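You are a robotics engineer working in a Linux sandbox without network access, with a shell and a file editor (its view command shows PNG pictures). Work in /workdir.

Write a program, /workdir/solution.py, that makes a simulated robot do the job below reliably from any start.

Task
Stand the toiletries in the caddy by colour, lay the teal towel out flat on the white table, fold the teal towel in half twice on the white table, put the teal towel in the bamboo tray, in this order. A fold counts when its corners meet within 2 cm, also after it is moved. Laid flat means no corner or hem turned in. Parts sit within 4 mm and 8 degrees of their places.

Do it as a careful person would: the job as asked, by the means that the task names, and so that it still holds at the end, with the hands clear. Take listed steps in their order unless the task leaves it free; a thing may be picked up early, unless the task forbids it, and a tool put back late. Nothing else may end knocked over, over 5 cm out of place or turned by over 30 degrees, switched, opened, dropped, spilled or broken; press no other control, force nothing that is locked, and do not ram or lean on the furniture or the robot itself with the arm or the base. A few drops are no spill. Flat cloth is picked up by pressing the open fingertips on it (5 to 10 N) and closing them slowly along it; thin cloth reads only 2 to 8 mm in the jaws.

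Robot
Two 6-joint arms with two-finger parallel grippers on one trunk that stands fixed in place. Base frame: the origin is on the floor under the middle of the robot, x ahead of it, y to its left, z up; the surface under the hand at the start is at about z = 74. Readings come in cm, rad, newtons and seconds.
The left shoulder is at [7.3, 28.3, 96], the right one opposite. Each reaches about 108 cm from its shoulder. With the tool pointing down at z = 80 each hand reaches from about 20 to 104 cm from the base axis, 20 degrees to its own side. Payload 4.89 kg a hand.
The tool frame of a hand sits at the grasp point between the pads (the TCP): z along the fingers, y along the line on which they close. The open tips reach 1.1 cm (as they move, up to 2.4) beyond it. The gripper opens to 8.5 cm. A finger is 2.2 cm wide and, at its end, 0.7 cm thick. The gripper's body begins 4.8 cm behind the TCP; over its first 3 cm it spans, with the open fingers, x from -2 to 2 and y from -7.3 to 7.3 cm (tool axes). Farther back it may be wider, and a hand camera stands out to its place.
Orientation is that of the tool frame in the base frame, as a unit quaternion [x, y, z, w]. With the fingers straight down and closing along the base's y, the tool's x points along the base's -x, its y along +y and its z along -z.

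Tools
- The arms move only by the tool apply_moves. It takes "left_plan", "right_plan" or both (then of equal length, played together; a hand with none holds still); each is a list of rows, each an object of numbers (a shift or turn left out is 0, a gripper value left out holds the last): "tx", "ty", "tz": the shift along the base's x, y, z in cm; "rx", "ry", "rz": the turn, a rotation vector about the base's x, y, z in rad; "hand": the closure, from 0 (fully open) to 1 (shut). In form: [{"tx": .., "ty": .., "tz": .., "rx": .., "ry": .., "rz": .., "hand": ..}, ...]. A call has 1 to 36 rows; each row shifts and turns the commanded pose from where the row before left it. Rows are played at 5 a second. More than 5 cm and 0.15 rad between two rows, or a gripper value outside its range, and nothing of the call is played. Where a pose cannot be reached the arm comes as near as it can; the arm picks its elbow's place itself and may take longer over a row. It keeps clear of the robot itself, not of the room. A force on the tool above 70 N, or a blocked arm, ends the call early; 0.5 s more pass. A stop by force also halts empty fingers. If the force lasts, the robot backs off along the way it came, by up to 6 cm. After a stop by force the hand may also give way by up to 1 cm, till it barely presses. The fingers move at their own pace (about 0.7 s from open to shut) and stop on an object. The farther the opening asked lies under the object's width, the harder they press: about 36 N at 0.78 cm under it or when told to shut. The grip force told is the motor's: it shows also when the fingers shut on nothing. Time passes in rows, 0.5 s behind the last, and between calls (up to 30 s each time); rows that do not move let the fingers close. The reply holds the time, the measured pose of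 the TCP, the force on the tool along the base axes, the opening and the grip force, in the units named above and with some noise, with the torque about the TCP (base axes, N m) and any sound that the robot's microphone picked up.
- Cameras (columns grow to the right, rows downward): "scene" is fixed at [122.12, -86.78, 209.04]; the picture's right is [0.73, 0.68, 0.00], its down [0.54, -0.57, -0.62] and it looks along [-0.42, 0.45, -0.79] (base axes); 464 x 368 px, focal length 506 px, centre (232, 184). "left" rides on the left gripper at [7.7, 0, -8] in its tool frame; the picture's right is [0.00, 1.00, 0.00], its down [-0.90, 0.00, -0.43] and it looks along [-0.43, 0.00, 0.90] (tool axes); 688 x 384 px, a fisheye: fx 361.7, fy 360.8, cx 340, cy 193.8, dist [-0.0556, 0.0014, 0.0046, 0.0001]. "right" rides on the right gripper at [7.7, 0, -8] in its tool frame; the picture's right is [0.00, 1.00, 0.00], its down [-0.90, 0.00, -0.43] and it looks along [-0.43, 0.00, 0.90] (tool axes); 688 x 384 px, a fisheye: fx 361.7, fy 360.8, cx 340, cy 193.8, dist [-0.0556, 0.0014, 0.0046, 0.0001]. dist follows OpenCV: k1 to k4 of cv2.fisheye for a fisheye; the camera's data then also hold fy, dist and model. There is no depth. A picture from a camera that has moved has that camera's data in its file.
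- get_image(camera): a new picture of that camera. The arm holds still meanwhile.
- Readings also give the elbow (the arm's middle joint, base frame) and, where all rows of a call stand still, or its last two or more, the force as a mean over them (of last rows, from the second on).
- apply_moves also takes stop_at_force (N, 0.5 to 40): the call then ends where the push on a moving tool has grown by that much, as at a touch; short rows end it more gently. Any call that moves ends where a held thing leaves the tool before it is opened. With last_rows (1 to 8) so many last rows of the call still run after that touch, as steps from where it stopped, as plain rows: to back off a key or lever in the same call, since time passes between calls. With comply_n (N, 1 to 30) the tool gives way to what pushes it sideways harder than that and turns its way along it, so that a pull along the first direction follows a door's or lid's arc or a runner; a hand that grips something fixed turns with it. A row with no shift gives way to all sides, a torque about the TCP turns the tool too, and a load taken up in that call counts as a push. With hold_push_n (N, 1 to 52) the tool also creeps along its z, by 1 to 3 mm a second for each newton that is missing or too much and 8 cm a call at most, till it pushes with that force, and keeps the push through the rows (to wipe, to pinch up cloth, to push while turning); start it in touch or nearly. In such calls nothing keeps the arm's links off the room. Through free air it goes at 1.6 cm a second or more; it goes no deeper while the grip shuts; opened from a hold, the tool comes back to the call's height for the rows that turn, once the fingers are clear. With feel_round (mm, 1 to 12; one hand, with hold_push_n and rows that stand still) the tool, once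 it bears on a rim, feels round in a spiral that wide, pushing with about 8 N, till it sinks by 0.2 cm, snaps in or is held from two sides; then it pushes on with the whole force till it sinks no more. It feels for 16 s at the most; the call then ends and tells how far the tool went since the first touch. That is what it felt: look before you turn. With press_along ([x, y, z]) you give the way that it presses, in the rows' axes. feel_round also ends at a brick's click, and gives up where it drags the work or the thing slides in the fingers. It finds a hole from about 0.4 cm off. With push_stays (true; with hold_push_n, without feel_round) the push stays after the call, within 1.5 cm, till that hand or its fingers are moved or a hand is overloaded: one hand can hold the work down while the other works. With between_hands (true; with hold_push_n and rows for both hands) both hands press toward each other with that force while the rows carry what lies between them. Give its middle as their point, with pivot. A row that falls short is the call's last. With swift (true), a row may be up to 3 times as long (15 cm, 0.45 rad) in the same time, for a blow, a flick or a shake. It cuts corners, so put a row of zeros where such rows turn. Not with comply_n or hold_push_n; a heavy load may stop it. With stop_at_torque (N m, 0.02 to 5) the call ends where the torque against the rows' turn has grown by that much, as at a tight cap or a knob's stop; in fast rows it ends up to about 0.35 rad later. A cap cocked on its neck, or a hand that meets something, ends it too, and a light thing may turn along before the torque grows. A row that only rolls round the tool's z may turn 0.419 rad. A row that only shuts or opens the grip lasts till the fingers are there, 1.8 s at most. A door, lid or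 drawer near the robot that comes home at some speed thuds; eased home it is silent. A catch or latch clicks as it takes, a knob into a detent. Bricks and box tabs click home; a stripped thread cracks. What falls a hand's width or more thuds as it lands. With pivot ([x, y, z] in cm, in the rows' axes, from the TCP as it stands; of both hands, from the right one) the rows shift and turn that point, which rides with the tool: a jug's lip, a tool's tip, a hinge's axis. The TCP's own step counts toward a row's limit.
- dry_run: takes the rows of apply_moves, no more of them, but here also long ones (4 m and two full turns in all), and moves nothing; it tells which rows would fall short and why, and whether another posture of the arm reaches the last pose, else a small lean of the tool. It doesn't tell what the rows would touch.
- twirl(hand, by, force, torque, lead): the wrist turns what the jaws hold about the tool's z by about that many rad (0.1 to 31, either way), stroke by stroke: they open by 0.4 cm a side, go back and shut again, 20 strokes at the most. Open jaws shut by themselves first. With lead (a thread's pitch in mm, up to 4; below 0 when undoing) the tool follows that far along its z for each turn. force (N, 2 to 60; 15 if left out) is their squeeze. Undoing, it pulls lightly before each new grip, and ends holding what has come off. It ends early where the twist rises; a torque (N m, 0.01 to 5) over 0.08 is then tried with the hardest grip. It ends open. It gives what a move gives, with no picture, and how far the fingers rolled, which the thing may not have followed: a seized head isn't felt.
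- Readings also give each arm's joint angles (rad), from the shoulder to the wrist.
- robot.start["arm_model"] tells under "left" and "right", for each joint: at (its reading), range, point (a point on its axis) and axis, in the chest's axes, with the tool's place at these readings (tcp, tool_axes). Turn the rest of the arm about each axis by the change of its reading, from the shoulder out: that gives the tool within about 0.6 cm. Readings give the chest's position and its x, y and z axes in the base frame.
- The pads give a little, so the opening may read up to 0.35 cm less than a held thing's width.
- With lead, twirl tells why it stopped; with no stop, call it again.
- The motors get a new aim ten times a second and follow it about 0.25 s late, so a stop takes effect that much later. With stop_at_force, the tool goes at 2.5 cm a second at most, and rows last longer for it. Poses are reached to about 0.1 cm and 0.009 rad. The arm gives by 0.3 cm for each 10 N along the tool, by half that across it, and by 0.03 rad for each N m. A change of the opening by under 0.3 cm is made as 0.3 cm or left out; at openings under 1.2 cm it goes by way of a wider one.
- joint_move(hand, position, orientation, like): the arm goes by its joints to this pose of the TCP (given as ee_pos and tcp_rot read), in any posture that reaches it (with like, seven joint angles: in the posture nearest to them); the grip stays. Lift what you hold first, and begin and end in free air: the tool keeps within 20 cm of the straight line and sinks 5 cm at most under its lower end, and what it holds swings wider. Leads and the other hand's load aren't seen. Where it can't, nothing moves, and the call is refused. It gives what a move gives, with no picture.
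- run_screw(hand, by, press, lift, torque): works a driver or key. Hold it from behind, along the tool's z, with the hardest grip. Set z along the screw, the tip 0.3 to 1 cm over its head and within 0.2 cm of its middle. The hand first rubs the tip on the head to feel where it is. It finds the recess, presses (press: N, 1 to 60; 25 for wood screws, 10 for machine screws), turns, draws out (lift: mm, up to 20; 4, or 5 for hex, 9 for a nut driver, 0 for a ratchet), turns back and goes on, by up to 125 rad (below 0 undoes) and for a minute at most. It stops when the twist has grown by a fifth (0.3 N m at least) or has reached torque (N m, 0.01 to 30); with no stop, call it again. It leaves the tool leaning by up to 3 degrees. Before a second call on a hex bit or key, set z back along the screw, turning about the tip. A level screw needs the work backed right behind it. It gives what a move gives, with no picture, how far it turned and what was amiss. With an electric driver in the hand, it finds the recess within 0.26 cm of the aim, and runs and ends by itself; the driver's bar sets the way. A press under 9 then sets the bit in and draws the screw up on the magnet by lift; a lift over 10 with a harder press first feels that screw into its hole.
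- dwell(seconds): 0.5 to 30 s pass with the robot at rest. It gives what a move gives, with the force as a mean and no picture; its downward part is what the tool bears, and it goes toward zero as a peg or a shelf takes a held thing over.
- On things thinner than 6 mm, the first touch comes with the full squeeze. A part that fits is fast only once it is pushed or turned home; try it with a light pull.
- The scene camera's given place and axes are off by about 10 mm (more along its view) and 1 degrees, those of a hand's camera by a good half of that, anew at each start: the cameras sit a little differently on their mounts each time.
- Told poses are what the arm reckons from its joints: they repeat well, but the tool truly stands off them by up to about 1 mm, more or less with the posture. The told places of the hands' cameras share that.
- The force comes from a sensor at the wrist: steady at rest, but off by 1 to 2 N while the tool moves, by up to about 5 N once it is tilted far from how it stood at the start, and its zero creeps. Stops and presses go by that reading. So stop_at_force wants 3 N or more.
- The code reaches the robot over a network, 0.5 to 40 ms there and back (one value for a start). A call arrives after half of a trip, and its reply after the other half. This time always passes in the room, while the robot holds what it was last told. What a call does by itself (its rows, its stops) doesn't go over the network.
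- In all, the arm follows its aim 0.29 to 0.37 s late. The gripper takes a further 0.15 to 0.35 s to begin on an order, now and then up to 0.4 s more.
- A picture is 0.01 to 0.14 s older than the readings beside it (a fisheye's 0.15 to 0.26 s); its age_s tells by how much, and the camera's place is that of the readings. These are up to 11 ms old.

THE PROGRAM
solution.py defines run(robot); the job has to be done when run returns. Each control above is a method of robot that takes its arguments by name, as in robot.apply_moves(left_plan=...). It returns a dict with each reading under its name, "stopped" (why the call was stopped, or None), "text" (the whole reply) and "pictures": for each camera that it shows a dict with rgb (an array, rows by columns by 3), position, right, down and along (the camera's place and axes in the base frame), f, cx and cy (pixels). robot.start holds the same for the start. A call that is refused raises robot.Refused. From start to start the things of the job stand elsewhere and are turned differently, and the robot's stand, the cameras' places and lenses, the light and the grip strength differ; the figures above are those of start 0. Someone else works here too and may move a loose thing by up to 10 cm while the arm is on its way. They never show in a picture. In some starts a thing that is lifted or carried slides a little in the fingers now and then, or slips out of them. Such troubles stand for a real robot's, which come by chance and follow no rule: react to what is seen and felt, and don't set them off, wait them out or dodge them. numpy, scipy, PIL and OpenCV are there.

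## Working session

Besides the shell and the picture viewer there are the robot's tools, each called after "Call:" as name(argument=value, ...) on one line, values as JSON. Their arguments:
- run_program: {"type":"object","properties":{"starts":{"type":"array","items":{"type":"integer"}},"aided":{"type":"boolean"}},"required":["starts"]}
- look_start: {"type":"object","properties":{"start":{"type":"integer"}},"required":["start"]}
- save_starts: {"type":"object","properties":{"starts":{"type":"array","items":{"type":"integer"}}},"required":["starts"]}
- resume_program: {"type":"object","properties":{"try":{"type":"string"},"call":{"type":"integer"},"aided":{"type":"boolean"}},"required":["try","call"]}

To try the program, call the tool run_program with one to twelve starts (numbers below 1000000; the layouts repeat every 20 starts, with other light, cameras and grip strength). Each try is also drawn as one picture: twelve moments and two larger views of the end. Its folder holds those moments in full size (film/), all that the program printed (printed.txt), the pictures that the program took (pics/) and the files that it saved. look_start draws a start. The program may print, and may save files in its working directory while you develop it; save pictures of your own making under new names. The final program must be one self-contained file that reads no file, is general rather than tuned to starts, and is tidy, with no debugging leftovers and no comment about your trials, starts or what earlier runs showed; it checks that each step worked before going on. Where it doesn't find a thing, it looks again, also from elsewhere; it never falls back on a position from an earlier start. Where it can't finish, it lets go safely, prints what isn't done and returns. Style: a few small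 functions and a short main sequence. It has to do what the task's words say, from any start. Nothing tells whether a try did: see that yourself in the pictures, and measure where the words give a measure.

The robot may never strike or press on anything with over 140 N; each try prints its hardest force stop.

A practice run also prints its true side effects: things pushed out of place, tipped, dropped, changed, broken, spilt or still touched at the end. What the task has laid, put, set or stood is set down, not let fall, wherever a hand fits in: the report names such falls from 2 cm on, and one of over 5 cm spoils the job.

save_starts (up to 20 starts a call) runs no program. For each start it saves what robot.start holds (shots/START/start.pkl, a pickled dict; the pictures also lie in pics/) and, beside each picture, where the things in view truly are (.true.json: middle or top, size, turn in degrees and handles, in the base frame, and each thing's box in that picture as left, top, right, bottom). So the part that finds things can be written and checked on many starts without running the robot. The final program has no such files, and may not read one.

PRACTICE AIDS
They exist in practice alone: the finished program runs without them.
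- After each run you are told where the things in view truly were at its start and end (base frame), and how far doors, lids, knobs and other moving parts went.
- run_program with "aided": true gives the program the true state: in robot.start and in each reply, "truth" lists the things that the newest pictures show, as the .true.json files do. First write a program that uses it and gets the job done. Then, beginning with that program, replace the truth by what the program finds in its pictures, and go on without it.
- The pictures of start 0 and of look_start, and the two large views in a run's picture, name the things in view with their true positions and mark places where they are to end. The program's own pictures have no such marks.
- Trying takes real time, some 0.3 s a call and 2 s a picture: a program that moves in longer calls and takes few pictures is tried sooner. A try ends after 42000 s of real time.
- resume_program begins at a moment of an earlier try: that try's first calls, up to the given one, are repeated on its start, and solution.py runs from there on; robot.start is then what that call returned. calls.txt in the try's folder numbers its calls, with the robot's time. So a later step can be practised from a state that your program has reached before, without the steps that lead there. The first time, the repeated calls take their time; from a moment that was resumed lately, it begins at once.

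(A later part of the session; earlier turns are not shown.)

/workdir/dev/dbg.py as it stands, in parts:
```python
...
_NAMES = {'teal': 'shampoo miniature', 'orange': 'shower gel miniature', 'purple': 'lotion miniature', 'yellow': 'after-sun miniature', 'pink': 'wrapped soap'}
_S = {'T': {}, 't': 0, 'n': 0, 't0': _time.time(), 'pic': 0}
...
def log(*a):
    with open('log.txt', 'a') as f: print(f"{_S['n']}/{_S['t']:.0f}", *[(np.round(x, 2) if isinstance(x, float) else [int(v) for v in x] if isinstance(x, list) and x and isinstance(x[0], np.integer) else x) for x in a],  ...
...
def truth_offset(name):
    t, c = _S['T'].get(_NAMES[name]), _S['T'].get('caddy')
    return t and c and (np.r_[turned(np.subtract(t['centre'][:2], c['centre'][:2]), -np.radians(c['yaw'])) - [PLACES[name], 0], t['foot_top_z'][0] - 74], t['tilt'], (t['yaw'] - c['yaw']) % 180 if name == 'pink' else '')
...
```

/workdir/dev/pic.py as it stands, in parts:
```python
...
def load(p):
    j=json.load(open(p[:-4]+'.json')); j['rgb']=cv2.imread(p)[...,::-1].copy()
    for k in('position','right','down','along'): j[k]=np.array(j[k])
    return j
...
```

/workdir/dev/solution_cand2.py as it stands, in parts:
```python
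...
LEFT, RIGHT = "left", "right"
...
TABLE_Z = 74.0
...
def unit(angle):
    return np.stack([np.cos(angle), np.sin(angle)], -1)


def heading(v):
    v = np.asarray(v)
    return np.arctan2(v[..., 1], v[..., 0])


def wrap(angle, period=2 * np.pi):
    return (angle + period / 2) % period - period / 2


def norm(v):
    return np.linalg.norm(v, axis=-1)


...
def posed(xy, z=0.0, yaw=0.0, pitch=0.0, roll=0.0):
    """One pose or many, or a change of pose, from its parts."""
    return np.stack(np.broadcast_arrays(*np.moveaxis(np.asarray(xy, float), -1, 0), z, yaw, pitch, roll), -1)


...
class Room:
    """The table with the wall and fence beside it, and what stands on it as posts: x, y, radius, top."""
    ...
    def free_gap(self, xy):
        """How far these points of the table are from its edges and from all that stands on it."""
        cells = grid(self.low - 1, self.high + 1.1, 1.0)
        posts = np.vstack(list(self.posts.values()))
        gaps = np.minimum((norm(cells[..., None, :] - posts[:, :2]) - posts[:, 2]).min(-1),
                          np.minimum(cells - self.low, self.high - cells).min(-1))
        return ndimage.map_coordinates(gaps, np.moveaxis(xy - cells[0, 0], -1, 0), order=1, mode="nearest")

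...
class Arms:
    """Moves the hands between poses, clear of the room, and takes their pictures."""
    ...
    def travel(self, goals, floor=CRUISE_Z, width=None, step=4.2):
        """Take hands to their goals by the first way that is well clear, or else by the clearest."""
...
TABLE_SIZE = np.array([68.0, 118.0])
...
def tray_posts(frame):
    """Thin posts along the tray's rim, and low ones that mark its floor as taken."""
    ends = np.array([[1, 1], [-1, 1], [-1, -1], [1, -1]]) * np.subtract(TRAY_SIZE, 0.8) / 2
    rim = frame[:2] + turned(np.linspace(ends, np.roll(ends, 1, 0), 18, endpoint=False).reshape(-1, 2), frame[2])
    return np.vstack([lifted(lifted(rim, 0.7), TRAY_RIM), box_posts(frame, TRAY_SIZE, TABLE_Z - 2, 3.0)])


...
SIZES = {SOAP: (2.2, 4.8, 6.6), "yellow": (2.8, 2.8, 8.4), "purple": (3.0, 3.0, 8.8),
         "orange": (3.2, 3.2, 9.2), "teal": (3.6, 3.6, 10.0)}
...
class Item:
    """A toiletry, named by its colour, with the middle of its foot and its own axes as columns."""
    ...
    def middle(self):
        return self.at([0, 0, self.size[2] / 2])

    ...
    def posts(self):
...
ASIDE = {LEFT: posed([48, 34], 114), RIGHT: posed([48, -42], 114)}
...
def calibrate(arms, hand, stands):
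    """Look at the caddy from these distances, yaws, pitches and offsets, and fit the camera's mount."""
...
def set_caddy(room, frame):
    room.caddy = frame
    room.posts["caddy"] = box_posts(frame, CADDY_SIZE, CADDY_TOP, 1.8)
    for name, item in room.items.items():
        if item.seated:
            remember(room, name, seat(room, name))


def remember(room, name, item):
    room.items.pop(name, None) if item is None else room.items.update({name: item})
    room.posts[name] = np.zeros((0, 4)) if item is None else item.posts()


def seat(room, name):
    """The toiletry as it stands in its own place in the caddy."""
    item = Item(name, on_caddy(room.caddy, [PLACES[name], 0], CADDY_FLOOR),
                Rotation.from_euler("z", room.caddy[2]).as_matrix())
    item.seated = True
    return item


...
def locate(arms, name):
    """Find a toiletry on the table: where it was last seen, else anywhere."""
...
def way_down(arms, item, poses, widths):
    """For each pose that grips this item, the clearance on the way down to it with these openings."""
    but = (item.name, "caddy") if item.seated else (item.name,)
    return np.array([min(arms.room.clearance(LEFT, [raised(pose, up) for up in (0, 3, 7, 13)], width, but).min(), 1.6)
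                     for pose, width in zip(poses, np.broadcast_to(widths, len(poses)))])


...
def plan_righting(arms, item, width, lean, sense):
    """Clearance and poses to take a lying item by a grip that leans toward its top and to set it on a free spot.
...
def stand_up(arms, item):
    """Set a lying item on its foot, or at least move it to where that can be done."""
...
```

```bash
cd /workdir && cat src/a_core.py src/b_move.py; cat dev/t_45.py dev/main_p1.py dev/main_p3.py
```

```text
"""Stand the toiletries in the caddy, spread the towel, fold it twice and put it in the tray.

Lengths are in cm and angles in rad, in the base frame. A hand's pose is (x, y, z, yaw, pitch, roll):
the point between the shut fingertips, the turn about the vertical, the lean about the line on which
the fingers close, and the slope of that line. The hand's camera is on the side opposite to the yaw's
direction. A positive pitch swings the fingertips toward that side, a positive roll to the yaw's left.
"""
import collections
import contextlib
import itertools

import cv2
import numpy as np
from scipy import ndimage
from scipy.spatial.transform import Rotation

LEFT, RIGHT = "left", "right"
BOTH = (LEFT, RIGHT)
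SIDE = {LEFT: 1, RIGHT: -1}
TIP = 2.4            # the shut fingertips, beyond the TCP
OPEN = 8.5
LOOK_DOWN = 0.44     # the pitch at which a hand's camera looks straight down
TABLE_Z = 74.0
CRUISE_Z = 91.0      # fingertips at this height pass over all that stands on the table
WALL_GAP = 6.5       # how far the arms may reach past the table's left edge, toward the wall
UP = np.array([0.0, 0.0, 1.0])


class Trouble(Exception):
    """A step that could not be done."""


# ---------------------------------------------------------------- geometry

def unit(angle):
    return np.stack([np.cos(angle), np.sin(angle)], -1)


def heading(v):
    v = np.asarray(v)
    return np.arctan2(v[..., 1], v[..., 0])


def wrap(angle, period=2 * np.pi):
    return (angle + period / 2) % period - period / 2


def norm(v):
    return np.linalg.norm(v, axis=-1)


def lifted(xy, z):
    """Points of the plane, put at height z."""
    xy = np.asarray(xy, float)
    return np.concatenate([xy, np.broadcast_to(np.asarray(z, float)[..., None], xy.shape[:-1] + (1,))], -1)


def turned(xy, angle):
    c, s = np.cos(angle), np.sin(angle)
    return np.asarray(xy, float) @ np.array([[c, s], [-s, c]])


def grid(low, high, cell):
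    lines = (np.arange(*line) for line in zip(low, high, np.broadcast_to(cell, 2)))
    return np.stack(np.meshgrid(*lines, indexing="ij"), -1)


def tool_axes(pose):
    """The tool's x, y and z axes as the columns of a matrix, for one pose or many."""
    pose = np.asarray(pose, float)
    yaw, pitch, roll = pose[..., 3], pose[..., 4:5], pose[..., 5:6]
    back, left = lifted(-unit(yaw), 0), lifted(unit(yaw + np.pi / 2), 0)
    down, closing = np.sin(roll) * left - np.cos(roll) * UP, np.cos(roll) * left + np.sin(roll) * UP
    return np.stack([np.cos(pitch) * back - np.sin(pitch) * down, closing, np.sin(pitch) * back + np.cos(pitch) * down], -1)


def posed(xy, z=0.0, yaw=0.0, pitch=0.0, roll=0.0):
    """One pose or many, or a change of pose, from its parts."""
    return np.stack(np.broadcast_arrays(*np.moveaxis(np.asarray(xy, float), -1, 0), z, yaw, pitch, roll), -1)


def raised(pose, by):
    return pose + posed([0, 0], by)


def at_height(pose, z):
    pose = np.array(pose, float)
    pose[..., 2] = z
    return pose


def sampled(ways, step, turn=0.13):
    """Cut the hands' lines of poses into equally many steps, none longer than step and turn."""
    ways = np.array(ways, float)
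    parts = [ways[:, :1]]
    for a, b in zip(ways.swapaxes(0, 1), ways.swapaxes(0, 1)[1:]):
        count = max(norm((b - a)[:, :3]).max() / step, norm((b - a)[:, 3:]).max() / turn)
        parts.append(np.linspace(a, b, int(np.ceil(count)) + 1, axis=1)[:, 1:])
    return np.concatenate(parts, 1)


# ---------------------------------------------------------------- the robot's shape

def set_back(width):
    """How far the fingertips, at this opening, stay behind where they are when shut."""
    return 1.3 * (width / OPEN) ** 2.5


def hand_balls(width):
    """Balls (x, y, z, radius; tool axes, from the shut fingertips) that fill the hand."""
    half, back = width / 2, set_back(width)
    finger = [(x, half + 0.35, -back - z, 0.45) for x in (-0.7, 0.7) for z in (0.45, 1.6, 2.8)]
    finger += [(0, half + 0.9, -back - 4.2, 1.3), (0, half + 2.0, -back - 5.4, 1.4),
               (0, 0.3 * width + 3.2, -7.8, 1.9), (0, 0.2 * width + 3.6, -10.0, 1.9)]
    body = [(0, 0, -9.2, 2.0), (0, 0, -12.5, 3.9), (0, 0, -16.5, 4.0), (-4.5, 0, -12.3, 2.5), (8.2, 0, -11.6, 2.2)]
    return np.array(finger + [(x, -y, z, r) for x, y, z, r in finger] + body)


def arm_shape(hand, poses, width):
    """For each pose: the balls of hand and forearm, those of upper arm and base, and the reach to spare."""
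    poses = np.atleast_2d(np.asarray(poses, float))
    axes, side, upper, fore = tool_axes(poses), SIDE[hand], 42.5, 39.2
    base, z = np.array([6.0, 42.0 * side, 96.0]), axes[:, :, 2]
    wrist = poses[:, :3] - 26.6 * z
    swing = heading(wrist - base) + side * np.arcsin(np.minimum(13.4 / norm((wrist - base)[:, :2]), 1))
    ahead, across = lifted(unit(swing), 0), lifted(unit(swing + np.pi / 2), 0)
    link = np.cross(z, across)
    link /= norm(link)[:, None] + 1e-9
    knuckle = wrist - 10 * link
    out, rise = ((knuckle - base) * ahead).sum(1), knuckle[:, 2] - base[2]
    span = np.hypot(out, rise)
    slope = np.arctan2(rise, out) + np.arccos(np.clip((upper ** 2 + span ** 2 - fore ** 2) / (2 * upper * span), -1, 1))
    elbow = base + upper * (np.cos(slope)[:, None] * ahead + np.sin(slope)[:, None] * UP)
    twist = np.arctan2((np.cross(-link, axes[:, :, 0]) * -z).sum(1), (-link * axes[:, :, 0]).sum(1))
    twist = poses[:, 3] - swing + wrap(twist - poses[:, 3] + swing)
    spare = np.min([upper + fore - 1.5 - span, span - 14, out - 6, 20 * (2.9 - np.abs(twist)),
                    20 * (0.9 - np.abs((z * across).sum(1)))], 0)
    inward = -side * across
    end = knuckle - 12.7 * inward
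    own = hand_balls(width)
    moving = [(wrist + 6 * z, 4.0), (wrist, 4.4), (wrist - 2 * z, 4.4), (wrist - 5 * link, 4.0), (knuckle, 4.4),
              (knuckle - 2 * link, 4.4), (end + 6 * inward, 4.0), (end - 1.2 * inward, 5.9)]
    moving += [(end + share * (elbow + 0.7 * inward - end), 4.6) for share in (0.18, 0.36, 0.54, 0.72)]
    fixed = [(base + 13.8 * inward + share * (elbow - base), radius)
             for share, radius in ((0, 7.3), (0.2, 5.6), (0.4, 5.4), (0.6, 5.4), (0.8, 5.6), (1, 7.3))]
    fixed += [(elbow + 0.7 * inward, 6.2), (base + 0 * elbow, 7.3), (base - 10 * UP + 0 * elbow, 7.6)]
    moving, fixed = (np.stack([lifted(p, r) for p, r in balls], 1) for balls in (moving, fixed))
    placed = lifted(poses[:, None, :3] + np.einsum("nij,kj->nki", axes, own[:, :3]), own[:, 3])
    return np.concatenate([placed, moving], 1), fixed, spare


def ball_gap(a, b):
    """The least gap between two sets of balls, for each pose."""
    gaps = norm(a[:, :, None, :3] - b[:, None, :, :3]) - a[:, :, None, 3] - b[:, None, :, 3]
    return gaps.min((1, 2))


def arms_gap(left, right, width=OPEN):
    """The gap between the two arms, for each pair of poses."""
    a, b = (np.concatenate(arm_shape(hand, poses, width)[:2], 1) for hand, poses in zip(BOTH, (left, right)))
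    coarse = a[0, :, 3] > 1
    return ball_gap(a[:, coarse], b[:, coarse])


class Room:
    """The table with the wall and fence beside it, and what stands on it as posts: x, y, radius, top."""

    def __init__(self):
        self.low, self.high = np.array([20.0, -70.0]), np.array([90.0, 49.0])
        self.posts, self.items = {}, {}
        self.caddy = self.tray = None

    def ground(self, xy):
        return TRAY_FLOOR if in_box(xy, self.tray, TRAY_SIZE) else TABLE_Z

    def post_gap(self, balls, but=()):
        gaps = np.full(balls.shape[:2], 10.0)
        for posts in (p for name, p in self.posts.items() if name not in but and len(p)):
            reach = np.ptp(posts[:, :2], axis=0) / 2 + posts[:, 2].max() + 10
            near = (np.abs(balls[..., :2] - posts[:, :2].mean(0)) < reach).all(-1)
            near &= balls[..., 2] - balls[..., 3] < posts[:, 3].max() + 5
            aside = norm(balls[near][:, None, :2] - posts[:, :2]) - posts[:, 2]
            above = balls[near][:, None, 2] - posts[:, 3]
            gap = np.hypot(np.maximum(aside, 0), np.maximum(above, 0)) + np.minimum(np.maximum(aside, above), 0)
            gaps[near] = np.minimum(gaps[near], gap.min(1) - balls[near][:, 3])
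        return gaps.min(1)

    def free_gap(self, xy):
        """How far these points of the table are from its edges and from all that stands on it."""
        cells = grid(self.low - 1, self.high + 1.1, 1.0)
        posts = np.vstack(list(self.posts.values()))
        gaps = np.minimum((norm(cells[..., None, :] - posts[:, :2]) - posts[:, 2]).min(-1),
                          np.minimum(cells - self.low, self.high - cells).min(-1))
        return ndimage.map_coordinates(gaps, np.moveaxis(xy - cells[0, 0], -1, 0), order=1, mode="nearest")

    def clearance(self, hand, poses, width=OPEN, but=()):
        """For each pose, how far the arm stays from touching anything or running out of reach."""
        moving, fixed, spare = arm_shape(hand, poses, width)
        every = np.concatenate([moving, fixed], 1)
        x, y, z, r = np.moveaxis(every, -1, 0)
        beam = np.hypot(np.maximum(x - 17, 0), np.maximum(z - 80, 0)) - r
        mast = np.hypot(x - 3, y) - 4 - r
        coarse = moving[:, moving[0, :, 3] > 1]
        gaps = [spare, self.post_gap(moving[:, :-4], but), ball_gap(coarse[:, :-6], fixed) + 1,
                (self.high[1] + WALL_GAP - y - r).min(1), (self.high[0] - 1 - x - r).min(1),
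                beam[:, :-2].min(1), mast.min(1), (coarse[..., 2] - coarse[..., 3]).min(1) - TABLE_Z]
        return np.min(gaps, 0)


# ---------------------------------------------------------------- moving the arms

def closure(width):
    return float(np.clip(1 - width / OPEN, 0, 1))


class Arms:
    """Moves the hands between poses, clear of the room, and takes their pictures."""

    def __init__(self, robot, room):
        self.robot, self.room = robot, room
        self.pose, self.mount = ({hand: np.zeros(6) for hand in BOTH} for _ in range(2))
        self.aim = {}
        self.note(robot.start, BOTH)

    def note(self, reply, hands):
        """Take the hands' poses from a reply; their aim lies deeper by what the arm gives."""
        self.reply = reply
        for hand in hands:
            tcp, axes = np.array(reply[hand + "_ee_pos"]), Rotation.from_quat(reply[hand + "_tcp_rot"]).as_matrix()
            yaw = self.pose[hand][3] + wrap(heading(axes[:, 1]) - np.pi / 2 - self.pose[hand][3])
            self.pose[hand] = np.r_[tcp + TIP * axes[:, 2], yaw, np.arctan2(axes[2, 0], -axes[2, 2]), np.arcsin(axes[2, 1])]
            if hand in self.aim and np.abs(self.aim[hand][1] - axes).max() < 0.02:
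                axes = self.aim[hand][1]
            push = self.force(hand)[2]
            self.aim[hand] = tcp - 0.03 * push * (push > 3) * UP, axes

    def force(self, hand):
        return np.array(self.reply[hand + "_force"])

    def width(self, hand):
        return self.reply[hand + "_gripper_width"]

    def rows(self, hand, path):
        rows, (tcp, axes) = [], self.aim[hand]
        for pose in path:
            new_axes = tool_axes(pose)
            new_tcp = pose[:3] - TIP * new_axes[:, 2]
            change = np.r_[new_tcp - tcp, Rotation.from_matrix(new_axes @ axes.T).as_rotvec()]
            rows.append(dict(zip(("tx", "ty", "tz", "rx", "ry", "rz"), change.tolist())))
            tcp, axes = new_tcp, new_axes
        return rows, (tcp, axes)

    def play(self, paths, widths=(), **options):
        """One call, with a row for each pose of the paths; its first rows ask for these openings."""
        plans = {}
        for hand, path in paths.items():
            plans[hand + "_plan"], self.aim[hand] = self.rows(hand, path)
            self.pose[hand] = path[-1]
            for row, width in zip(plans[hand + "_plan"], widths):
                row["hand"] = closure(width)
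        self.note(self.robot.apply_moves(**plans, **options), list(paths))

    def move(self, ways, step=4.2, width=None, persist=True, **options):
        """Take each hand along its line of poses, both in step. Returns why that ended early, if it did.

        With persist, the hands go on even if what they hold slips out.
        """
        hands = list(ways)
        paths = sampled([np.vstack([self.pose[hand], ways[hand]]) for hand in hands], step)[:, 1:]
        while paths.size:
            count = min(paths.shape[1], 36)
            self.play(dict(zip(hands, paths[:, :count])), [] if width is None else [width], **options)
            now, stopped = np.array([self.pose[hand] for hand in hands])[:, None], self.reply["stopped"]
            apart = norm((paths[:, :count] - now) * [1, 1, 1, 10, 10, 10]).max(0)
            if stopped and persist and "left the tool" in stopped:
                count = apart.argmin()
            elif stopped or apart[-1] > 2.5:
                return stopped or "the arm fell short"
            paths = paths[:, count:]
            if paths.size:
                paths = sampled(np.concatenate([now, paths], 1), step * 1.01)[:, 1:]
        return None

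    def grip(self, hands, widths, slide=0 * UP, **options):
        """Step the fingers through these openings, one to a row, sliding by so much for each cm they part."""
        shifts = np.outer(np.diff(widths, prepend=widths[0]), slide).tolist()
        rows = [{"hand": closure(width), "tx": x, "ty": y, "tz": z} for width, (x, y, z) in zip(widths, shifts)]
        self.note(self.robot.apply_moves(**{hand + "_plan": rows for hand in hands}, **options), hands)

    def clearance(self, ways, width=OPEN, others=None, ends=0):
        """The least gap on the ways of one hand or both: to each other and, but for so many legs at the ends, to the room."""
        both = {**(others or self.pose), **dict(zip(ways, sampled(list(ways.values()), 4.0, 0.25)))}
        paths = sampled([way[ends:len(way) - ends] for way in ways.values()], 4.0, 0.25)
        paths = paths[:, min(ends, paths.shape[1] - 1):]
        return min(arms_gap(both[LEFT], both[RIGHT], width).min() - 0.5,
                   *(self.room.clearance(hand, path, width).min() for hand, path in zip(ways, paths)))

    def reaches(self, ways):
        """Whether the robot itself finds that it can follow these ways."""
        paths = sampled([np.vstack([self.pose[hand], way]) for hand, way in ways.items()], 15, 0.8)[:, 1:37]
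        plans = {hand + "_plan": self.rows(hand, path)[0] for hand, path in zip(ways, paths)}
        with contextlib.suppress(self.robot.Refused):
            text = self.robot.dry_run(**plans)["text"]  #D
            if "fall short" in text: log("   dry", text[:200])  #D
            return "fall short" not in text  #D
            return "fall short" not in self.robot.dry_run(**plans)["text"]
        return False

    def routes(self, goals, floor):
        """Ways to the goals, up to floor, over and down: the straight one, then ever wider detours.

        Where both hands go, one may wait for the other, or get out from under it before it rises.
        """
        chance = np.random.default_rng(0)
        for detour in np.linspace(0, 1, 250) ** 0.3:
            ways = {}
            for hand, goal in goals.items():
                first, last = (at_height(pose, max(pose[2], floor)) for pose in (self.pose[hand], goal))
                if len(goals) > 1 and detour * chance.random() > 0.4:
                    first = self.pose[hand]
                via = first + np.clip(np.c_[[1, 2]] / 3 + detour * chance.normal(0, 0.5), 0, 1) * (last - first)
                hub = chance.normal([50, 24 * SIDE[hand], first[2]], 10)
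                via[:, :3] += detour * chance.random() * (hub - via[:, :3])
                via[:, 2] = np.maximum(via[:, 2], min(first[2], last[2]))
                ways[hand] = np.vstack([self.pose[hand], first, via, last, goal])
            yield ways

    def part(self, width):
        """Shift both hands a little, level, to where the arms have more room."""
        steps = np.r_[7 * unit(np.arange(8) * np.pi / 4), [[0, 0]]]
        options = [{hand: self.pose[hand] + posed([0.3 * step, step]) for hand, step in zip(BOTH, pair)}
                   for pair in itertools.product(steps, repeat=2)]
        options.sort(key=lambda ways: -self.clearance(ways, width))
        if ways := next(filter(self.reaches, options[:6]), None):
            self.move(ways, step=2.0)

    def travel(self, goals, floor=CRUISE_Z, width=None, step=4.2):
        """Take hands to their goals by the first way that is well clear, or else by the clearest."""
        shape = max(width or 0, *(self.width(hand) for hand in goals))
        if len(goals) > 1 and arms_gap(self.pose[LEFT], self.pose[RIGHT], shape)[0] < 1.5:
            self.part(shape)
        straight, narrow = next(self.routes(goals, floor)), []
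        at_start, at_goal = (self.clearance({hand: straight[hand][part] for hand in goals}, shape, ends=1) - 0.2
                             for part in ([0, 1, 1], [-2, -2, -1]))
        for ways in self.routes(goals, floor):
            gap = self.clearance(ways, shape, ends=1)
            if gap > min(max(at_start, 0.3), max(at_goal, -1), 2) and self.reaches(ways):
                break
            narrow += [(-gap, ways)] if gap > -0.5 else []
        else:
            ways = next((ways for _, ways in sorted(narrow, key=lambda way: way[0])[:4] if self.reaches(ways)), None)
        stopped = self.move(ways, step, width) if ways else "there is no clear way for the hands"
        if stopped:
            raise Trouble(stopped)

    def look(self, camera, wait=0.6):
        """A picture, taken once the arms have come to rest."""
        self.reply = self.robot.dwell(seconds=wait)
        picture = self.robot.get_image(camera=camera)["pictures"][camera]
        return View(picture, self.mount.get(camera))

    def inspect(self, hand, point, distance, yaw=0.0, pitch=LOOK_DOWN, floor=CRUISE_Z - 4):
        """A picture of this point, from the clear pose that is most like the one asked for."""
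        changes = sorted(itertools.product(np.arange(-3, 3.1, 0.25), (0, -0.2, 0.2, -0.4, 0.4, -0.6), (0, 4, 8)),
                         key=lambda change: np.abs(change) @ [1, 3, 0.15])
        poses = np.array([view_pose(point, distance + more, yaw + turn, pitch + lean) for turn, lean, more in changes])
        clear = (self.room.clearance(hand, poses) > 1.5) & (poses[:, 2] > floor)
        clear &= arms_gap(*(poses if h == hand else self.pose[h] for h in BOTH)) > 4
        for pose in poses[clear][:20:4]:
            with contextlib.suppress(Trouble):
                self.travel({hand: pose}, floor)
                break
        return self.look(hand)


def view_pose(point, distance, yaw, pitch=LOOK_DOWN):
    """The pose from which a hand's camera has this point a little above the middle of its picture."""
    axes = tool_axes(posed([0, 0], 0, yaw, pitch))
    camera = point - distance * axes @ [-0.33, 0, 0.944]
    return np.r_[camera - axes @ [7.7, 0, -8 - TIP], yaw, pitch, 0]
import sys, pickle, types, glob, json, collections, random
sys.path.insert(0,'dev')
import numpy as np, solution_cand2 as N, solution_final1 as O
rooms=pickle.load(open(f'dev/rooms{sys.argv[1]}.pkl','rb')); B=collections.defaultdict(list)
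for d in glob.glob('runs/04[2-9]_*')+glob.glob('runs/05[0-6]_*'):
    if d.endswith('056_start126'): continue
    try:
        for l in open(d+'/rec.jsonl'):
            r=json.loads(l)
            if r['tag']=='0done' and r['open']>0.95 and r['tries']: B[int(d.split('start')[1])%20].append(np.array(r['box']))
    except FileNotFoundError: pass
random.seed(1); res=collections.Counter()
for s,d in rooms.items():
    r=N.Room(); r.__dict__.update(d); N.set_caddy(r,r.caddy)
    for n in N.SIZES: N.remember(r,n,N.seat(r,n))
    a=types.SimpleNamespace(room=r)
    for b in random.sample(B[s%20],min(2,len(B[s%20]))):
        k=(bool(O.plan_folds(a,b)),bool(N.plan_folds(a,b))); res[k]+=1
        if not all(k): print(s,k,b.mean(0).round())
print(res,{k:len(v) for k,v in sorted(B.items())})


def resumed(robot):
    arms = Arms(robot, Room()); room = arms.room; robot.get_image(camera='scene'); T = _S['T']
    c = np.array(T['white table']['top'][:2]); room.low, room.high = c - TABLE_SIZE / 2, c + TABLE_SIZE / 2
    room.tray = np.r_[c - [15, 37.5], 0]; room.posts['tray'] = tray_posts(room.tray); room.posts['vase'] = np.array([[*(c + [25, 45]), 7.0, TABLE_Z + 15.5]])
    set_caddy(room, np.r_[T['caddy']['centre'][:2], np.radians(T['caddy']['yaw'])])
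    for k in SIZES: remember(room, k, seat(room, k))
    return arms
def show(arms, tag):
    arms.robot.get_image(camera='right'); C = towel_truth()[_X['order']]
    print(tag, (C - [*C[0, :2], 74]).round(1).tolist(), '3D', norm(C[:, None] - C).max().round(2), 'top', _S['T']['teal towel']['top_z'])
def run(robot):
    arms = resumed(robot); _X['order'] = list(np.argsort(towel_truth()[:, 2])); C = towel_truth()[_X['order']]
    mid = np.array(_S['T']['teal towel']['centre'][:2]); inward = np.sign(mid - C[3, :2]) / 2 ** 0.5
    arms.travel({LEFT: ASIDE[LEFT]}); show(arms, 'before')
    arms.inspect(RIGHT, C[3] + [4 * inward[0], 0, 0], 22, np.pi / 2 * np.sign(inward[1]), -0.6, floor=78)
    for dist, force in ((1.8, 5), (1.8, 20), (4, 10)):
        p = posed(C[3, :2] + dist * inward, 80)
        arms.travel({RIGHT: p}, floor=80, width=0)
        arms.move({RIGHT: [at_height(p, 75)]}, step=0.3, stop_at_force=force); print(arms.pose[RIGHT], arms.force(RIGHT))
        robot.dwell(seconds=2); show(arms, 'pressed')
        arms.move({RIGHT: [p]}, step=0.5); robot.dwell(seconds=3); show(arms, f'after {dist} {force}')
    arms.grip([RIGHT], [OPEN]); arms.inspect(RIGHT, C[3] + [4 * inward[0], 0, 0], 22, np.pi / 2 * np.sign(inward[1]), -0.6, floor=78)


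def resumed(robot):
    arms = Arms(robot, Room()); room = arms.room; robot.get_image(camera='scene'); T = _S['T']
    c = np.array(T['white table']['top'][:2]); room.low, room.high = c - TABLE_SIZE / 2, c + TABLE_SIZE / 2
    room.tray = np.r_[c - [15, 37.5], 0]; room.posts['tray'] = tray_posts(room.tray); room.posts['vase'] = np.array([[*(c + [25, 45]), 7.0, TABLE_Z + 15.5]])
    set_caddy(room, np.r_[T['caddy']['centre'][:2], np.radians(T['caddy']['yaw'])])
    for k in SIZES: remember(room, k, seat(room, k))
    return arms
def run(robot):
    arms = resumed(robot); arms.mount = {k: np.array(v) for k, v in {'right': [0.35, -0.54, -0.2, -0.0012217304763960308, -0.0006981317007977319, -0.004014257279586958], 'left': [0.03, -0.61, 0.4, 0.0029670597283903604, 0.0008726646259971648, 0.005759586531581287]}.items()}
    attempt(arms, "towel", see_to_towel, zip(MEETING_LIMITS[:2])); free_hands(arms)
```

```bash
cd /workdir && ls runs/062_start144 | head; cat runs/062_start144/printed.txt; sed -n 195,260p runs/062_start144/calls.txt | cut -c1-220; cat src/d_find.py | sed -n 1,193p
```

```text
calls.txt
film
film.png
pics
printed.txt
solution.py
Not done: standing the toiletries in the caddy, as the yellow toiletry would not go into the caddy.
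195 290.3 s get_image
196 290.7 s dry_run
197 292.5 s apply_moves
198 293.6 s dwell
199 293.7 s get_image
200 293.9 s dry_run
201 296.9 s apply_moves
202 298.0 s dwell
203 298.1 s get_image
204 298.5 s dry_run
205 300.1 s apply_moves
206 301.3 s dwell
207 301.3 s get_image
208 305.6 s apply_moves
209 308.9 s apply_moves
210 308.9 s dry_run
211 314.2 s apply_moves
212 315.1 s apply_moves
213 316.2 s dwell
214 316.2 s get_image
215 317.1 s apply_moves
216 324.7 s apply_moves
217 326.0 s apply_moves
218 328.2 s apply_moves
219 330.1 s apply_moves
220 330.1 s dry_run
221 332.6 s apply_moves
222 333.7 s dwell
223 333.7 s get_image
224 333.9 s dry_run
225 335.7 s apply_moves
226 336.9 s dwell
227 336.9 s get_image
228 337.2 s dry_run
229 340.2 s apply_moves
230 341.4 s dwell
231 341.4 s get_image
232 341.7 s dry_run
233 343.5 s apply_moves
234 344.7 s dwell
235 344.7 s get_image
236 345.0 s dry_run
237 348.0 s apply_moves
238 349.2 s dwell
239 349.2 s get_image
240 349.8 s dry_run
241 353.4 s apply_moves
242 354.5 s dwell
243 354.6 s get_image
244 356.6 s dry_run
245 358.5 s apply_moves
246 359.6 s dwell
247 359.6 s get_image
248 359.7 s dry_run
249 365.8 s apply_moves
250 366.9 s dwell
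251 366.9 s get_image
252 367.1 s dry_run
253 373.1 s apply_moves
254 374.3 s dwell
255 374.3 s get_image
256 374.4 s dry_run
257 376.3 s apply_moves
258 377.4 s dwell
259 377.4 s get_image
260 377.7 s dry_run


# ---------------------------------------------------------------- finding the caddy

CADDY_SIZE, CADDY_TOP, CADDY_FLOOR = (25.6, 7.2), TABLE_Z + 3.6, TABLE_Z + 0.8
SOAP = "pink"
SIZES = {SOAP: (2.2, 4.8, 6.6), "yellow": (2.8, 2.8, 8.4), "purple": (3.0, 3.0, 8.8),
         "orange": (3.2, 3.2, 9.2), "teal": (3.6, 3.6, 10.0)}
PLACES = {SOAP: 10.0, "yellow": 5.0, "purple": 0.0, "orange": -5.0, "teal": -10.0}  # along the caddy
HOLES = [(PLACES[name], size[0] + 0.2) for name, size in SIZES.items() if name != SOAP]
SLOT = (2.4, 5.0)


def caddy_pattern(xy):
    holes = in_box(xy, np.array([PLACES[SOAP], 0, 0]), SLOT)
    for place, width in HOLES:
        holes |= norm(xy - [place, 0]) < width / 2
    return 2.0 * (in_box(xy, np.zeros(3), CADDY_SIZE) & ~holes) - in_box(xy, np.zeros(3), np.add(CADDY_SIZE, 2))


def caddy_edges():
    """Points on the edges of the caddy's top, in its own axes, and the directions that lead off the wood."""
    ring = unit(np.arange(24) * np.pi / 12)
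    edges = [np.c_[[place, 0] + ring * width / 2, -ring] for place, width in HOLES]
    for middle, size, sense in (((0, 0), CADDY_SIZE, 1), ((PLACES[SOAP], 0), SLOT, -1)):
        for normal in unit(np.arange(4) * np.pi / 2).round():
            length = np.abs(normal[::-1]) @ size
            along = np.linspace(0.4 - length / 2, length / 2 - 0.4, int(2 * length ** 0.8))[:, None] * normal[::-1]
            edges.append(np.c_[middle + normal * size / 2 + along, np.tile(sense * normal, (len(along), 1))])
    return np.split(np.vstack(edges), 2, axis=1)


def on_caddy(frame, xy, z=CADDY_TOP):
    return lifted(frame[:2] + turned(xy, frame[2]), z)


def match_caddy(view, frame, reach):
    """The caddy's edge points that the view shows, the pixels where they are, and the edges' normals there."""
    points, normals = caddy_edges()
    pixels, off, along = (view.project(on_caddy(frame, points + 0.01 * step))
                          for step in (0, normals, turned(normals, np.pi / 2)))
    outward = turned(along - pixels, np.pi / 2) / norm(along - pixels)[:, None]
    outward *= np.sign((outward * (off - pixels)).sum(1))[:, None]
    found, good = match_edges(view, "wood", pixels, outward, reach)
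    return points[good], found[good], outward[good]


def fit_caddy(views, frame, mount=None, reaches=(10, 4, 2)):
    """Fit the caddy's place, and the camera's mount if one is given, to the edges in the views.

    Returns the place, the mount, and for each view the number of edge points that fit.
    """
    def misses(x):
        if mount is not None:
            for view in views:
                view.remount(x[3:])
        return [((view.project(on_caddy(x[:3], points)) - found) * outward).sum(1)
                for view, (points, found, outward) in zip(views, matches)]

    x = first = np.r_[frame, [] if mount is None else mount]
    spread = np.array([3, 3, 0.3, 0.5, 0.5, 0.5, 0.01, 0.01, 0.01])[:len(x)]
    for reach in reaches:
        matches = [match_caddy(view, x[:3], reach) for view in views]
        x = fit(lambda x: np.concatenate(misses(x)), x, first, spread, reach / 4)
    return x[:3], x[3:], [(np.abs(m) < 1.5).sum() for m in misses(x)]


def find_caddy(room, views):
    """The caddy's middle and the direction of its slot, roughly, or None."""
    score, frame = find_shape(room, views, "wood", CADDY_TOP, caddy_pattern, np.radians(np.arange(0, 360, 4)), reach=16)
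    return frame if score > 0.25 else None


# ---------------------------------------------------------------- finding the toiletries

class Item:
    """A toiletry, named by its colour, with the middle of its foot and its own axes as columns."""

    seated = False

    def __init__(self, name, foot, axes):
        self.name, self.foot, self.axes, self.size = name, np.asarray(foot, float), axes, np.array(SIZES[name])

    def at(self, points):
        return self.foot + np.asarray(points) @ self.axes.T

    def middle(self):
        return self.at([0, 0, self.size[2] / 2])

    def stands(self):
        return self.axes[2, 2] > 0.9

    def corners(self):
        """Points that span its coloured part, in its own axes."""
        width, _, height = self.size
        if self.name == SOAP:
            return np.array(list(itertools.product((-0.5, 0.5), (-0.5, 0.5), (0, 1)))) * self.size
        rings = ((width / 2, 0), (width / 2, 0.68 * height), (1.0, 0.82 * height))
        return np.vstack([lifted(radius * unit(np.arange(32) * np.pi / 16), z) for radius, z in rings])

    def shifted(self, x):
        """The item moved over the table by x and y, and turned about its middle."""
        turn = Rotation.from_euler("z", x[2]).as_matrix()
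        return Item(self.name, self.middle() + lifted(x[:2], 0) + turn @ (self.foot - self.middle()), turn @ self.axes)

    def posts(self):
        long = max((0, 1), key=lambda k: self.size[k]) if self.stands() else 2
        radius, top = self.size[0] / 2, self.at(self.corners())[:, 2].max()
        reach = max(self.size[long] / 2 - radius, 0) * self.axes[:2, long]
        xy = self.middle()[:2] + np.outer((-1, 0, 1), reach)
        if self.stands():
            return lifted(lifted(xy, radius * (1.3 if self.name == SOAP else 1)), self.at([0, 0, self.size[2]])[2])
        return lifted(lifted(xy, self.size[1] * 0.6), top)


def outline(view, item):
    """Points on the item's outline in the view: in its own axes, their pixels, and the outward normals."""
    corners = item.corners()
    seen = (item.at(corners) - view.position) @ view.axes.T
    hull = cv2.convexHull(np.float32(seen[:, :2] / np.maximum(seen[:, 2:], 1)), returnPoints=False)[:, 0]
    ring = corners[np.r_[hull, hull[0]]]
    run = np.r_[0, norm(np.diff(view.project(item.at(ring)), axis=0)).cumsum()]
    points = np.stack([np.interp(np.linspace(0, run[-1], 90, endpoint=False), run, c) for c in ring.T], 1)
    pixels = view.project(item.at(points))
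    outward = turned(np.roll(pixels, -1, 0) - np.roll(pixels, 1, 0), -np.pi / 2)
    return points, pixels, outward / (norm(outward)[:, None] + 1e-9)


def fit_item(views, item, reaches=(14, 8, 4, 2)):
    """Fit a resting item to its outlines. Returns it and how well it explains the views, from 0 to 1."""
    def misses(x):
        return np.concatenate([((view.project(item.shifted(x).at(points)) - found) * outward).sum(1)
                               for view, points, found, outward in matches])

    x, spread = np.zeros(3), np.array([3, 3, 0.5 if item.name == SOAP or not item.stands() else 0.001])
    for reach in reaches:
        matches, spill = [], []
        for view in views:
            points, pixels, outward = outline(view, item.shifted(x))
            found, good = match_edges(view, item.name, pixels, outward, reach)
            matches.append((view, points[good], found[good], outward[good]))
            spill.append(pick(view.colour(item.name), (pixels + 4 * outward)[None]))
        x = fit(misses, x, 0, spread, reach / 3, 3)
    return item.shifted(x), (np.abs(misses(x)) < 1.6).sum() / np.size(spill) - np.mean(spill)


def resting_guesses(view, name, pixels, ground):
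    """The ways in which an item might stand or lie at this height so as to show in these pixels."""
    width, depth, height = SIZES[name]
    xy = view.on_plane(pixels.mean(0), ground + (0.6 if name == SOAP else 0.42) * height)[:2]
    for yaw in np.arange(6 if name == SOAP else 1) * np.pi / 6:
        yield Item(name, [*xy, ground], Rotation.from_euler("z", yaw).as_matrix())
    for roll, thick in ((0, width), (np.pi / 2, depth))[:2 if name == SOAP else 1]:
        flat = view.on_plane(pixels, ground + thick / 2)
        long = heading(np.linalg.eigh(np.cov(flat[:, :2].T))[1][:, 1])
        for turn in np.arange(4) * np.pi / 4 if name == SOAP else (0, np.pi):
            axes = Rotation.from_euler("zyz", [roll, np.pi / 2, long + turn]).as_matrix()
            yield Item(name, flat.mean(0) - (0.5 if name == SOAP else 0.38) * height * axes[:, 2], axes)


def find_item(room, view, name):
    """The toiletry of this colour, loose on the table or on the caddy, as the view shows it, or None; and its fit."""
    mask = (view.colour(name) * view.clear > 0.5).astype(np.uint8)
    mask = cv2.morphologyEx(cv2.morphologyEx(mask, cv2.MORPH_OPEN, np.ones((3, 3))), cv2.MORPH_CLOSE, np.ones((9, 9)))
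    _, labels, stats, middles = cv2.connectedComponentsWithStats(mask)
    spots = view.on_plane(middles, TABLE_Z + 3)
    areas = stats[:, 4] * (norm(spots - view.position) / view.picture["f"]) ** 2
    likely = on_table(room, spots, -1) & (areas > 3) & (areas < 70)
    patches = [k for k in np.lexsort([-areas, in_box(spots, room.caddy, CADDY_SIZE)]) if k and likely[k]][:3]
    best = None, 0.3
    for label, ground in itertools.product(patches, (TABLE_Z, CADDY_TOP)):
        if ground == TABLE_Z or in_box(spots[label], room.caddy, np.add(CADDY_SIZE, 8)):
            for guess in resting_guesses(view, name, np.argwhere(labels == label)[:, ::-1].astype(float), ground):
                item, score = fit_item([view], guess)
                score -= 0.08 * (not item.stands()) + 0.05 * (ground == CADDY_TOP)
                if score > best[1] and in_box(item.middle(), room.caddy, np.add(CADDY_SIZE, 1)) == (ground == CADDY_TOP):
                    best = item, score
    return best


def whiteness(view, item):
    """How much brighter than the table the view is where a bottle has its cap, or the soap its pale foot."""
    face = np.sign((view.position - item.foot) @ item.axes[:, 0]) * item.size[0] / 2 * item.axes[:, 0]
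    shares, out = ((0.1, 0.2, 0.3), face) if item.name == SOAP else ((0.88, 0.92, 0.96), 0.7 * UP)
    points = item.at(np.outer(shares, item.size * UP)[None]) + out
    return view.sample((view.rgb.min(2) - 0.9) * view.clear, points).mean()


def right_way_round(views, item):
    """The lying item as it is or end for end, whichever fits the last view better and is white in the right place."""
    other = Item(item.name, item.at(item.corners().max(0) * UP), item.axes * [1, -1, -1])
    fits = [fit_item(views[-1:], guess) for guess in (item, other)]
    return max(fits, key=lambda found: found[1] + 0.3 * sum(whiteness(view, found[0]) for view in views))[0]
```

```bash
cd /workdir && cat > dev/t_46.py <<'E'
import sys, pickle, types
sys.path.insert(0,'dev')
import numpy as np, solution_cand2 as N
from scipy.spatial.transform import Rotation
rooms={}
for k in (0,1): rooms.update(pickle.load(open(f'dev/rooms{k}.pkl','rb')))
print(sorted(s for s in rooms if s%20==4))
d=rooms[124]
r=N.Room(); r.__dict__.update(d); print(r.low,r.high,r.caddy,r.posts.keys(), r.posts['vase'])
N.set_caddy(r,np.array([40.9,23.0,np.radians(-84)]))
for n in N.SIZES:
    if n!='yellow': N.remember(r,n,N.seat(r,n))
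a=types.SimpleNamespace(room=r)
for yaw in (-84,96):
    ax=Rotation.from_euler('zyz',[0,np.pi/2,np.radians(yaw)]).as_matrix()
    it=N.Item('yellow',np.array([46.3,23.6,75.4])-4.2*ax[:,2],ax); N.remember(r,'yellow',it)
    print([round(N.plan_righting(a,it,2.8,l,s)[0],2) for l in (0.8,0.6,0.4,0,-0.3,-0.6) for s in (1,-1)])
    ways=N.unit(np.arange(24)*np.pi/12); r.posts.pop('yellow'); m=it.middle()
    away=ways[np.argmax(r.free_gap(m[:2]+2*ways))]
    poses=np.array([N.posed(m[:2]-0.5*away,m[2]+1,N.wrap(N.heading(away)+t)) for t in (0,np.pi)])
    print(away,N.way_down(a,it,poses,0))
E
python dev/t_46.py; cat dev/head.py dev/nodebug.py dev/caddies.py | cut -c1-200 | head -120
```

```text
[24, 64, 84, 104, 124]
[ 29.5 -68. ] [97.5 50. ] [41.1        23.2         4.81710874] dict_keys(['vase', 'tray']) [[89.5 35.   7.  89.5]]
[np.float64(-1.73), np.float64(-1.73), np.float64(-1.74), np.float64(-1.74), np.float64(-1.84), np.float64(-1.69), np.float64(-2.29), np.float64(-2.29), np.float64(-1.62), np.float64(-1.62), np.float64(-2.73), np.float64(-2.73)]
[1. 0.] [-0.02900968 -2.38242805]
[np.float64(-2.75), np.float64(-2.75), np.float64(-2.66), np.float64(-2.66), np.float64(-1.84), np.float64(-1.71), np.float64(-2.34), np.float64(-2.34), np.float64(-1.58), np.float64(-1.58), np.float64(-1.73), np.float64(-1.73)]
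[1. 0.] [-0.02900968 -2.38242805]
import json, pickle, gzip
def which():
    c = _S['T']['caddy']['centre']
    return int(np.argmin([norm(np.subtract(c[:2], p)) for p in _CADDIES]))
_X = {'on': False, 'u': 0.0, 'v': 1, 'order': [0, 1, 2, 3], 'id': '', 'par': {}}
def rec(tag, **more):
    t = _S['T']['teal towel']; C = towel_truth()[_X['order']]
    R = np.c_[turned(C[:, :2] - C[0, :2], -_X['u']) * [1, _X['v']], C[:, 2] - 74]
    log(tag, R.round(1).tolist(), t['lies_open'], t['top_z'], more or '')
    with open('rec.jsonl', 'a') as f: print(json.dumps(dict(id=_X['id'], call=_S['n'], tag=tag.strip(), R=R.round(2).tolist(), C=C.tolist(), u=float(_X['u']), open=t['lies_open'], top=t['top_z'], par=
def keep(arms, view, hand, tag):
    with gzip.open(f"v_{_X['id']}_{tag}.pkz", 'wb') as f: pickle.dump(dict(pic=view.picture, mount=arms.mount[hand], C=towel_truth()[_X['order']], pose=dict(arms.pose), tray=arms.room.tray), f)
def DEBUG(arms, tag, hands, **more):
    if _X['on']:
        v = arms.look(hands[0], 0.5); rec(_X['on'] + tag.strip(), w=[arms.width(h) for h in hands], g=[arms.reply[h + '_grip_force'] for h in hands], pose=[arms.pose[h].round(2) for h in hands], **mor
def box(cloth):
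    r = cloth.rectangle()
    if r is None: r = cv2.boxPoints(cv2.minAreaRect(cloth.outline.astype(np.float32))).astype(float)
    return r
def frame_of(corners, length):
    k = min(range(2), key=lambda k: abs(sides(corners)[[k, k + 2]].mean() - length))
    a, b, c, d = np.roll(corners, -k, 0)
    return (a + d) / 2, (b + c) / 2, (a + b) / 2, (c + d) / 2
def run_in(room, across):
    way = room.tray[2] + np.pi / 2 * across
    return way + np.pi * (unit(way) @ (room.tray[:2] - (room.low + room.high) / 2) < 0)
def close_ups(arms, cloth, f):
    C = towel_truth()[_X['order']]; c = C[:2 if f == 1 else 4].mean(0); hand = LEFT if c[1] > 0 else RIGHT; yaw = heading(cloth.middle - c[:2])
    arms.travel({h: ASIDE[h] for h in BOTH if h != hand})
    for k, (turn, pitch, distance) in enumerate(((0, -0.4, 24), (0, 0.3, 22))[:1 if f == 1 else 2]):
        keep(arms, arms.inspect(hand, c, distance, wrap(yaw + turn), pitch, floor=80), hand, f'{f}close{k}')
def DEBUG(*a, **k): pass

_CADDIES = [[53.5, 26.5], [34.2, 19.7], [44.2, 20.3], [31.3, 33.1], [41.0, 23.0], [35.0, 43.9], [43.4, 41.5], [29.0, 18.0], [35.8, 46.2], [35.2, 35.1], [32.8, 34.5], [51.3, 38.1], [41.6, 44.9], [37.6,
```

```bash
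cd /workdir && cat dev/dbg.py | cut -c1-240; cat dev/build.sh dev/final.sh; cat dev/track.py | cut -c1-200 | head -40; ls runs/062_start144/pics | sed -n 1,200p | grep png | tr '\n' ' ' | cut -c1-1500
```

```text
# ---- dev only
import time as _time, traceback as _tb
np.set_printoptions(precision=2, suppress=True, linewidth=220)
_NAMES = {'teal': 'shampoo miniature', 'orange': 'shower gel miniature', 'purple': 'lotion miniature', 'yellow': 'after-sun miniature', 'pink': 'wrapped soap'}
_S = {'T': {}, 't': 0, 'n': 0, 't0': _time.time(), 'pic': 0}
class _Spy:
    def __init__(s, r):
        s._r = r; s.start = r.start; s.Refused = r.Refused; s._note(r.start)
    def _note(s, rep):
        if isinstance(rep, dict):
            _S['t'] = rep.get('time', _S['t'])
            for t in rep.get('truth') or []: _S['T'].setdefault(t['name'], {}).update(t)
    def __getattr__(s, k):
        f = getattr(s._r, k)
        def g(*a, **kw):
            rep = f(*a, **kw); _S['n'] += 1; s._note(rep)
            if k == 'apply_moves' and rep.get('stopped') and 'stop_at_force' not in kw: log('!! stopped', rep['stopped'])
            return rep
        return g
def log(*a):
    with open('log.txt', 'a') as f: print(f"{_S['n']}/{_S['t']:.0f}", *[(np.round(x, 2) if isinstance(x, float) else [int(v) for v in x] if isinstance(x, list) and x and isinstance(x[0], np.integer) else x) for x in a], file=f)
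def caddy_error(c):
    t = _S['T'].get('caddy')
    return t and np.r_[c[:2] - t['centre'][:2], np.degrees(wrap(c[2] - np.radians(t['yaw'])))]
def item_error(it):
    t = _S['T'].get(_NAMES[it.name])
    return t and (str(np.round(it.middle() - t['centre'], 2)) + (f" tilt{t['tilt']}" if t['tilt'] else ''))
def truth_offset(name):
    t, c = _S['T'].get(_NAMES[name]), _S['T'].get('caddy')
    return t and c and (np.r_[turned(np.subtract(t['centre'][:2], c['centre'][:2]), -np.radians(c['yaw'])) - [PLACES[name], 0], t['foot_top_z'][0] - 74], t['tilt'], (t['yaw'] - c['yaw']) % 180 if name == 'pink' else '')
def towel_truth():
    t = _S['T'].get('teal towel')
    return t and np.array(t['own_corners'])
_run = run
def run(robot):
    try: _run(_Spy(robot))
    except Exception: log(_tb.format_exc()); print('EXC', _tb.format_exc()[-300:])
    log('wall', round(_time.time() - _S['t0']))
#!/bin/sh
# usage: build.sh [extra files]  -> solution.py ; also dev/lib.py (sources only)
cd /workdir; cat src/*.py > dev/lib.py; cat src/*.py "$@" > solution.py
cat src/*.py | grep -v '#D$' | sed 's/^    gap, upright, pose, put = max/    gap, _, pose, put = max/' | sed 's/^        except Trouble as trouble:$/        except Trouble:/' > solution.py
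python3 dev/lint.py solution.py
def g1(a): return ' '.join(f'{v:.1f}' for v in np.ravel(a))
def TRACK(stage, centre, a, b, **more):
    if 'teal towel' not in _S['T']: return
    C = towel_truth()[:, :2] - centre
    if stage == 1:
        _X.update(order=sorted(range(4), key=lambda k: (C[k] @ unit(b) < 0, C[k] @ unit(a) < 0)), u=a, v=np.sign(np.sin(b - a)), on='1'); _X['o1'] = _X['order']; rec('1before', mid=centre, **more)
    elif stage == 2:
        o = _X.get('o1') or sorted(range(4), key=lambda k: (C[k] @ unit(a) < 0, towel_truth()[k, 2]))
        _X.update(order=[o[0], o[1], o[3], o[2]], u=a, v=np.sign(np.sin(b - a)), on='2'); rec('2before', mid=centre, **more)
    elif stage == 3: _X['on'] = '3'; rec('3before', **more)
    else: _X['u'] += a
def views(arms, cloth, tag, which=(0, 1, 2), corners=slice(0, 4)):
    C = towel_truth()[_X['order']]; c = C[corners].mean(0); hand = LEFT if c[1] > 3 else RIGHT; yaw = heading(cloth.middle - c[:2])
    arms.travel({h: ASIDE[h] for h in BOTH if h != hand})
    for k, (p, yaw, pitch, distance) in enumerate(((c, 0, LOOK_DOWN, 24), (lifted(cloth.middle, 75), 0, LOOK_DOWN, 32), (c, wrap(yaw), -0.35, 22))):
        if k in which: keep(arms, arms.inspect(hand, p, distance, yaw, pitch, floor=80), hand, f'{tag}view{k}')
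def KEEP(arms, view, hand, cloth, k):
    if 'teal towel' not in _S['T']: return
    with gzip.open(f"v_{_X['id']}_{_X['on']}c{_S['n']}.pkz", 'wb') as f: pickle.dump(dict(pic=view.picture, mount=arms.mount[hand], C=towel_truth()[_X['order']], pose=dict(arms.pose), tray=arms.room.t
def DONE(cloth):
    if 'teal towel' in _S['T']: rec(f"{_X['on']}done", area=round(cloth.area), box=cloth.box(), rect=cloth.rectangle() is not None, z=cloth.z, mid=_S['T']['teal towel'].get('centre'))
def SEEN(cloth, tries):
    r = cloth.rectangle(); _X['on'] = False
    log('SEEN', tries, _S['T'].get('teal towel', {}).get('lies_open'), None if r is None else sides(r))
    if r is not None and 'teal towel' in _S['T']: _X['order'] = [0, 1, 2, 3]; rec('0done', box=r, tries=tries)
000_left.png 000_right.png 000_scene.png 003_left.png 005_right.png 009_left.png 011_right.png 018_right.png 022_right.png 027_right.png 032_right.png 039_left.png 044_left.png 049_left.png 053_left.png 058_left.png 064_left.png 069_left.png 074_left.png 084_left.png 093_left.png 111_left.png 115_left.png 120_left.png 124_left.png 136_left.png 141_left.png 145_left.png 150_left.png 154_left.png 159_left.png 163_left.png 168_left.png 172_left.png 176_left.png 184_left.png 195_left.png 200_left.png 204_left.png 208_left.png 216_left.png 226_left.png 230_left.png 235_left.png 239_left.png 247_left.png 257_left.png 261_left.png 265_left.png 269_left.png 273_left.png 278_left.png 282_left.png 286_left.png 291_left.png 295_left.png 299_left.png 303_left.png 308_left.png 312_left.png 316_left.png 321_left.png 325_left.png 329_left.png 333_left.png 337_left.png 341_left.png 346_left.png 350_left.png 354_left.png 362_left.png 366_left.png 370_left.png 374_left.png 378_left.png 383_left.png 387_left.png 391_left.png 395_left.png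 399_left.png 403_left.png 408_left.png 412_left.png 416_left.png 420_left.png 424_left.png 429_left.png 433_left.png 437_left.png 441_left.png 445_left.png 450_left.png 458_left.png 460_right.png 464_right.png 468_right.png 485_left.png 487_right.png 492_left.png 494_right.png 
```

```bash
cd /workdir && cat > dev/main_p4.py <<'E'


def resumed(robot):
    arms = Arms(robot, Room()); room = arms.room; robot.get_image(camera='scene'); T = _S['T']
    c = np.array(T['white table']['top'][:2]); room.low, room.high = c - TABLE_SIZE / 2, c + TABLE_SIZE / 2
    room.tray = np.r_[c - [15, 37.5], 0]; room.posts['tray'] = tray_posts(room.tray); room.posts['vase'] = np.array([[*(c + [25, 45]), 7.0, TABLE_Z + 15.5]])
    set_caddy(room, np.r_[T['caddy']['centre'][:2], np.radians(T['caddy']['yaw'])])
    arms.travel({RIGHT: ASIDE[RIGHT]})
    calibrate(arms, LEFT, ((38, 0, 0.44, 0), (25, 2.0, 0.44, 7), (25, 0, 0.2, -7), (25, -0.8, 0, 7), (25, -2.0, 0.44, -7)))
    for k in SIZES:
        o = truth_offset(k); log(k, o, T.get(_NAMES[k]))
        if o and norm(o[0][:2]) < 0.5: remember(room, k, seat(room, k))
    log(T['teal towel'])
    return arms
def run(robot):
    arms = resumed(robot)
    item = locate(arms, 'yellow'); log(item.foot, item.axes, item.middle())
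    stand_up(arms, item)
    item = locate(arms, 'yellow'); log(item.foot, item.axes, item.middle())
E
sh dev/build.sh dev/caddies.py dev/head.py dev/track.py dev/nodebug.py dev/main_p4.py dev/dbg.py
```

```text
(no output)
```

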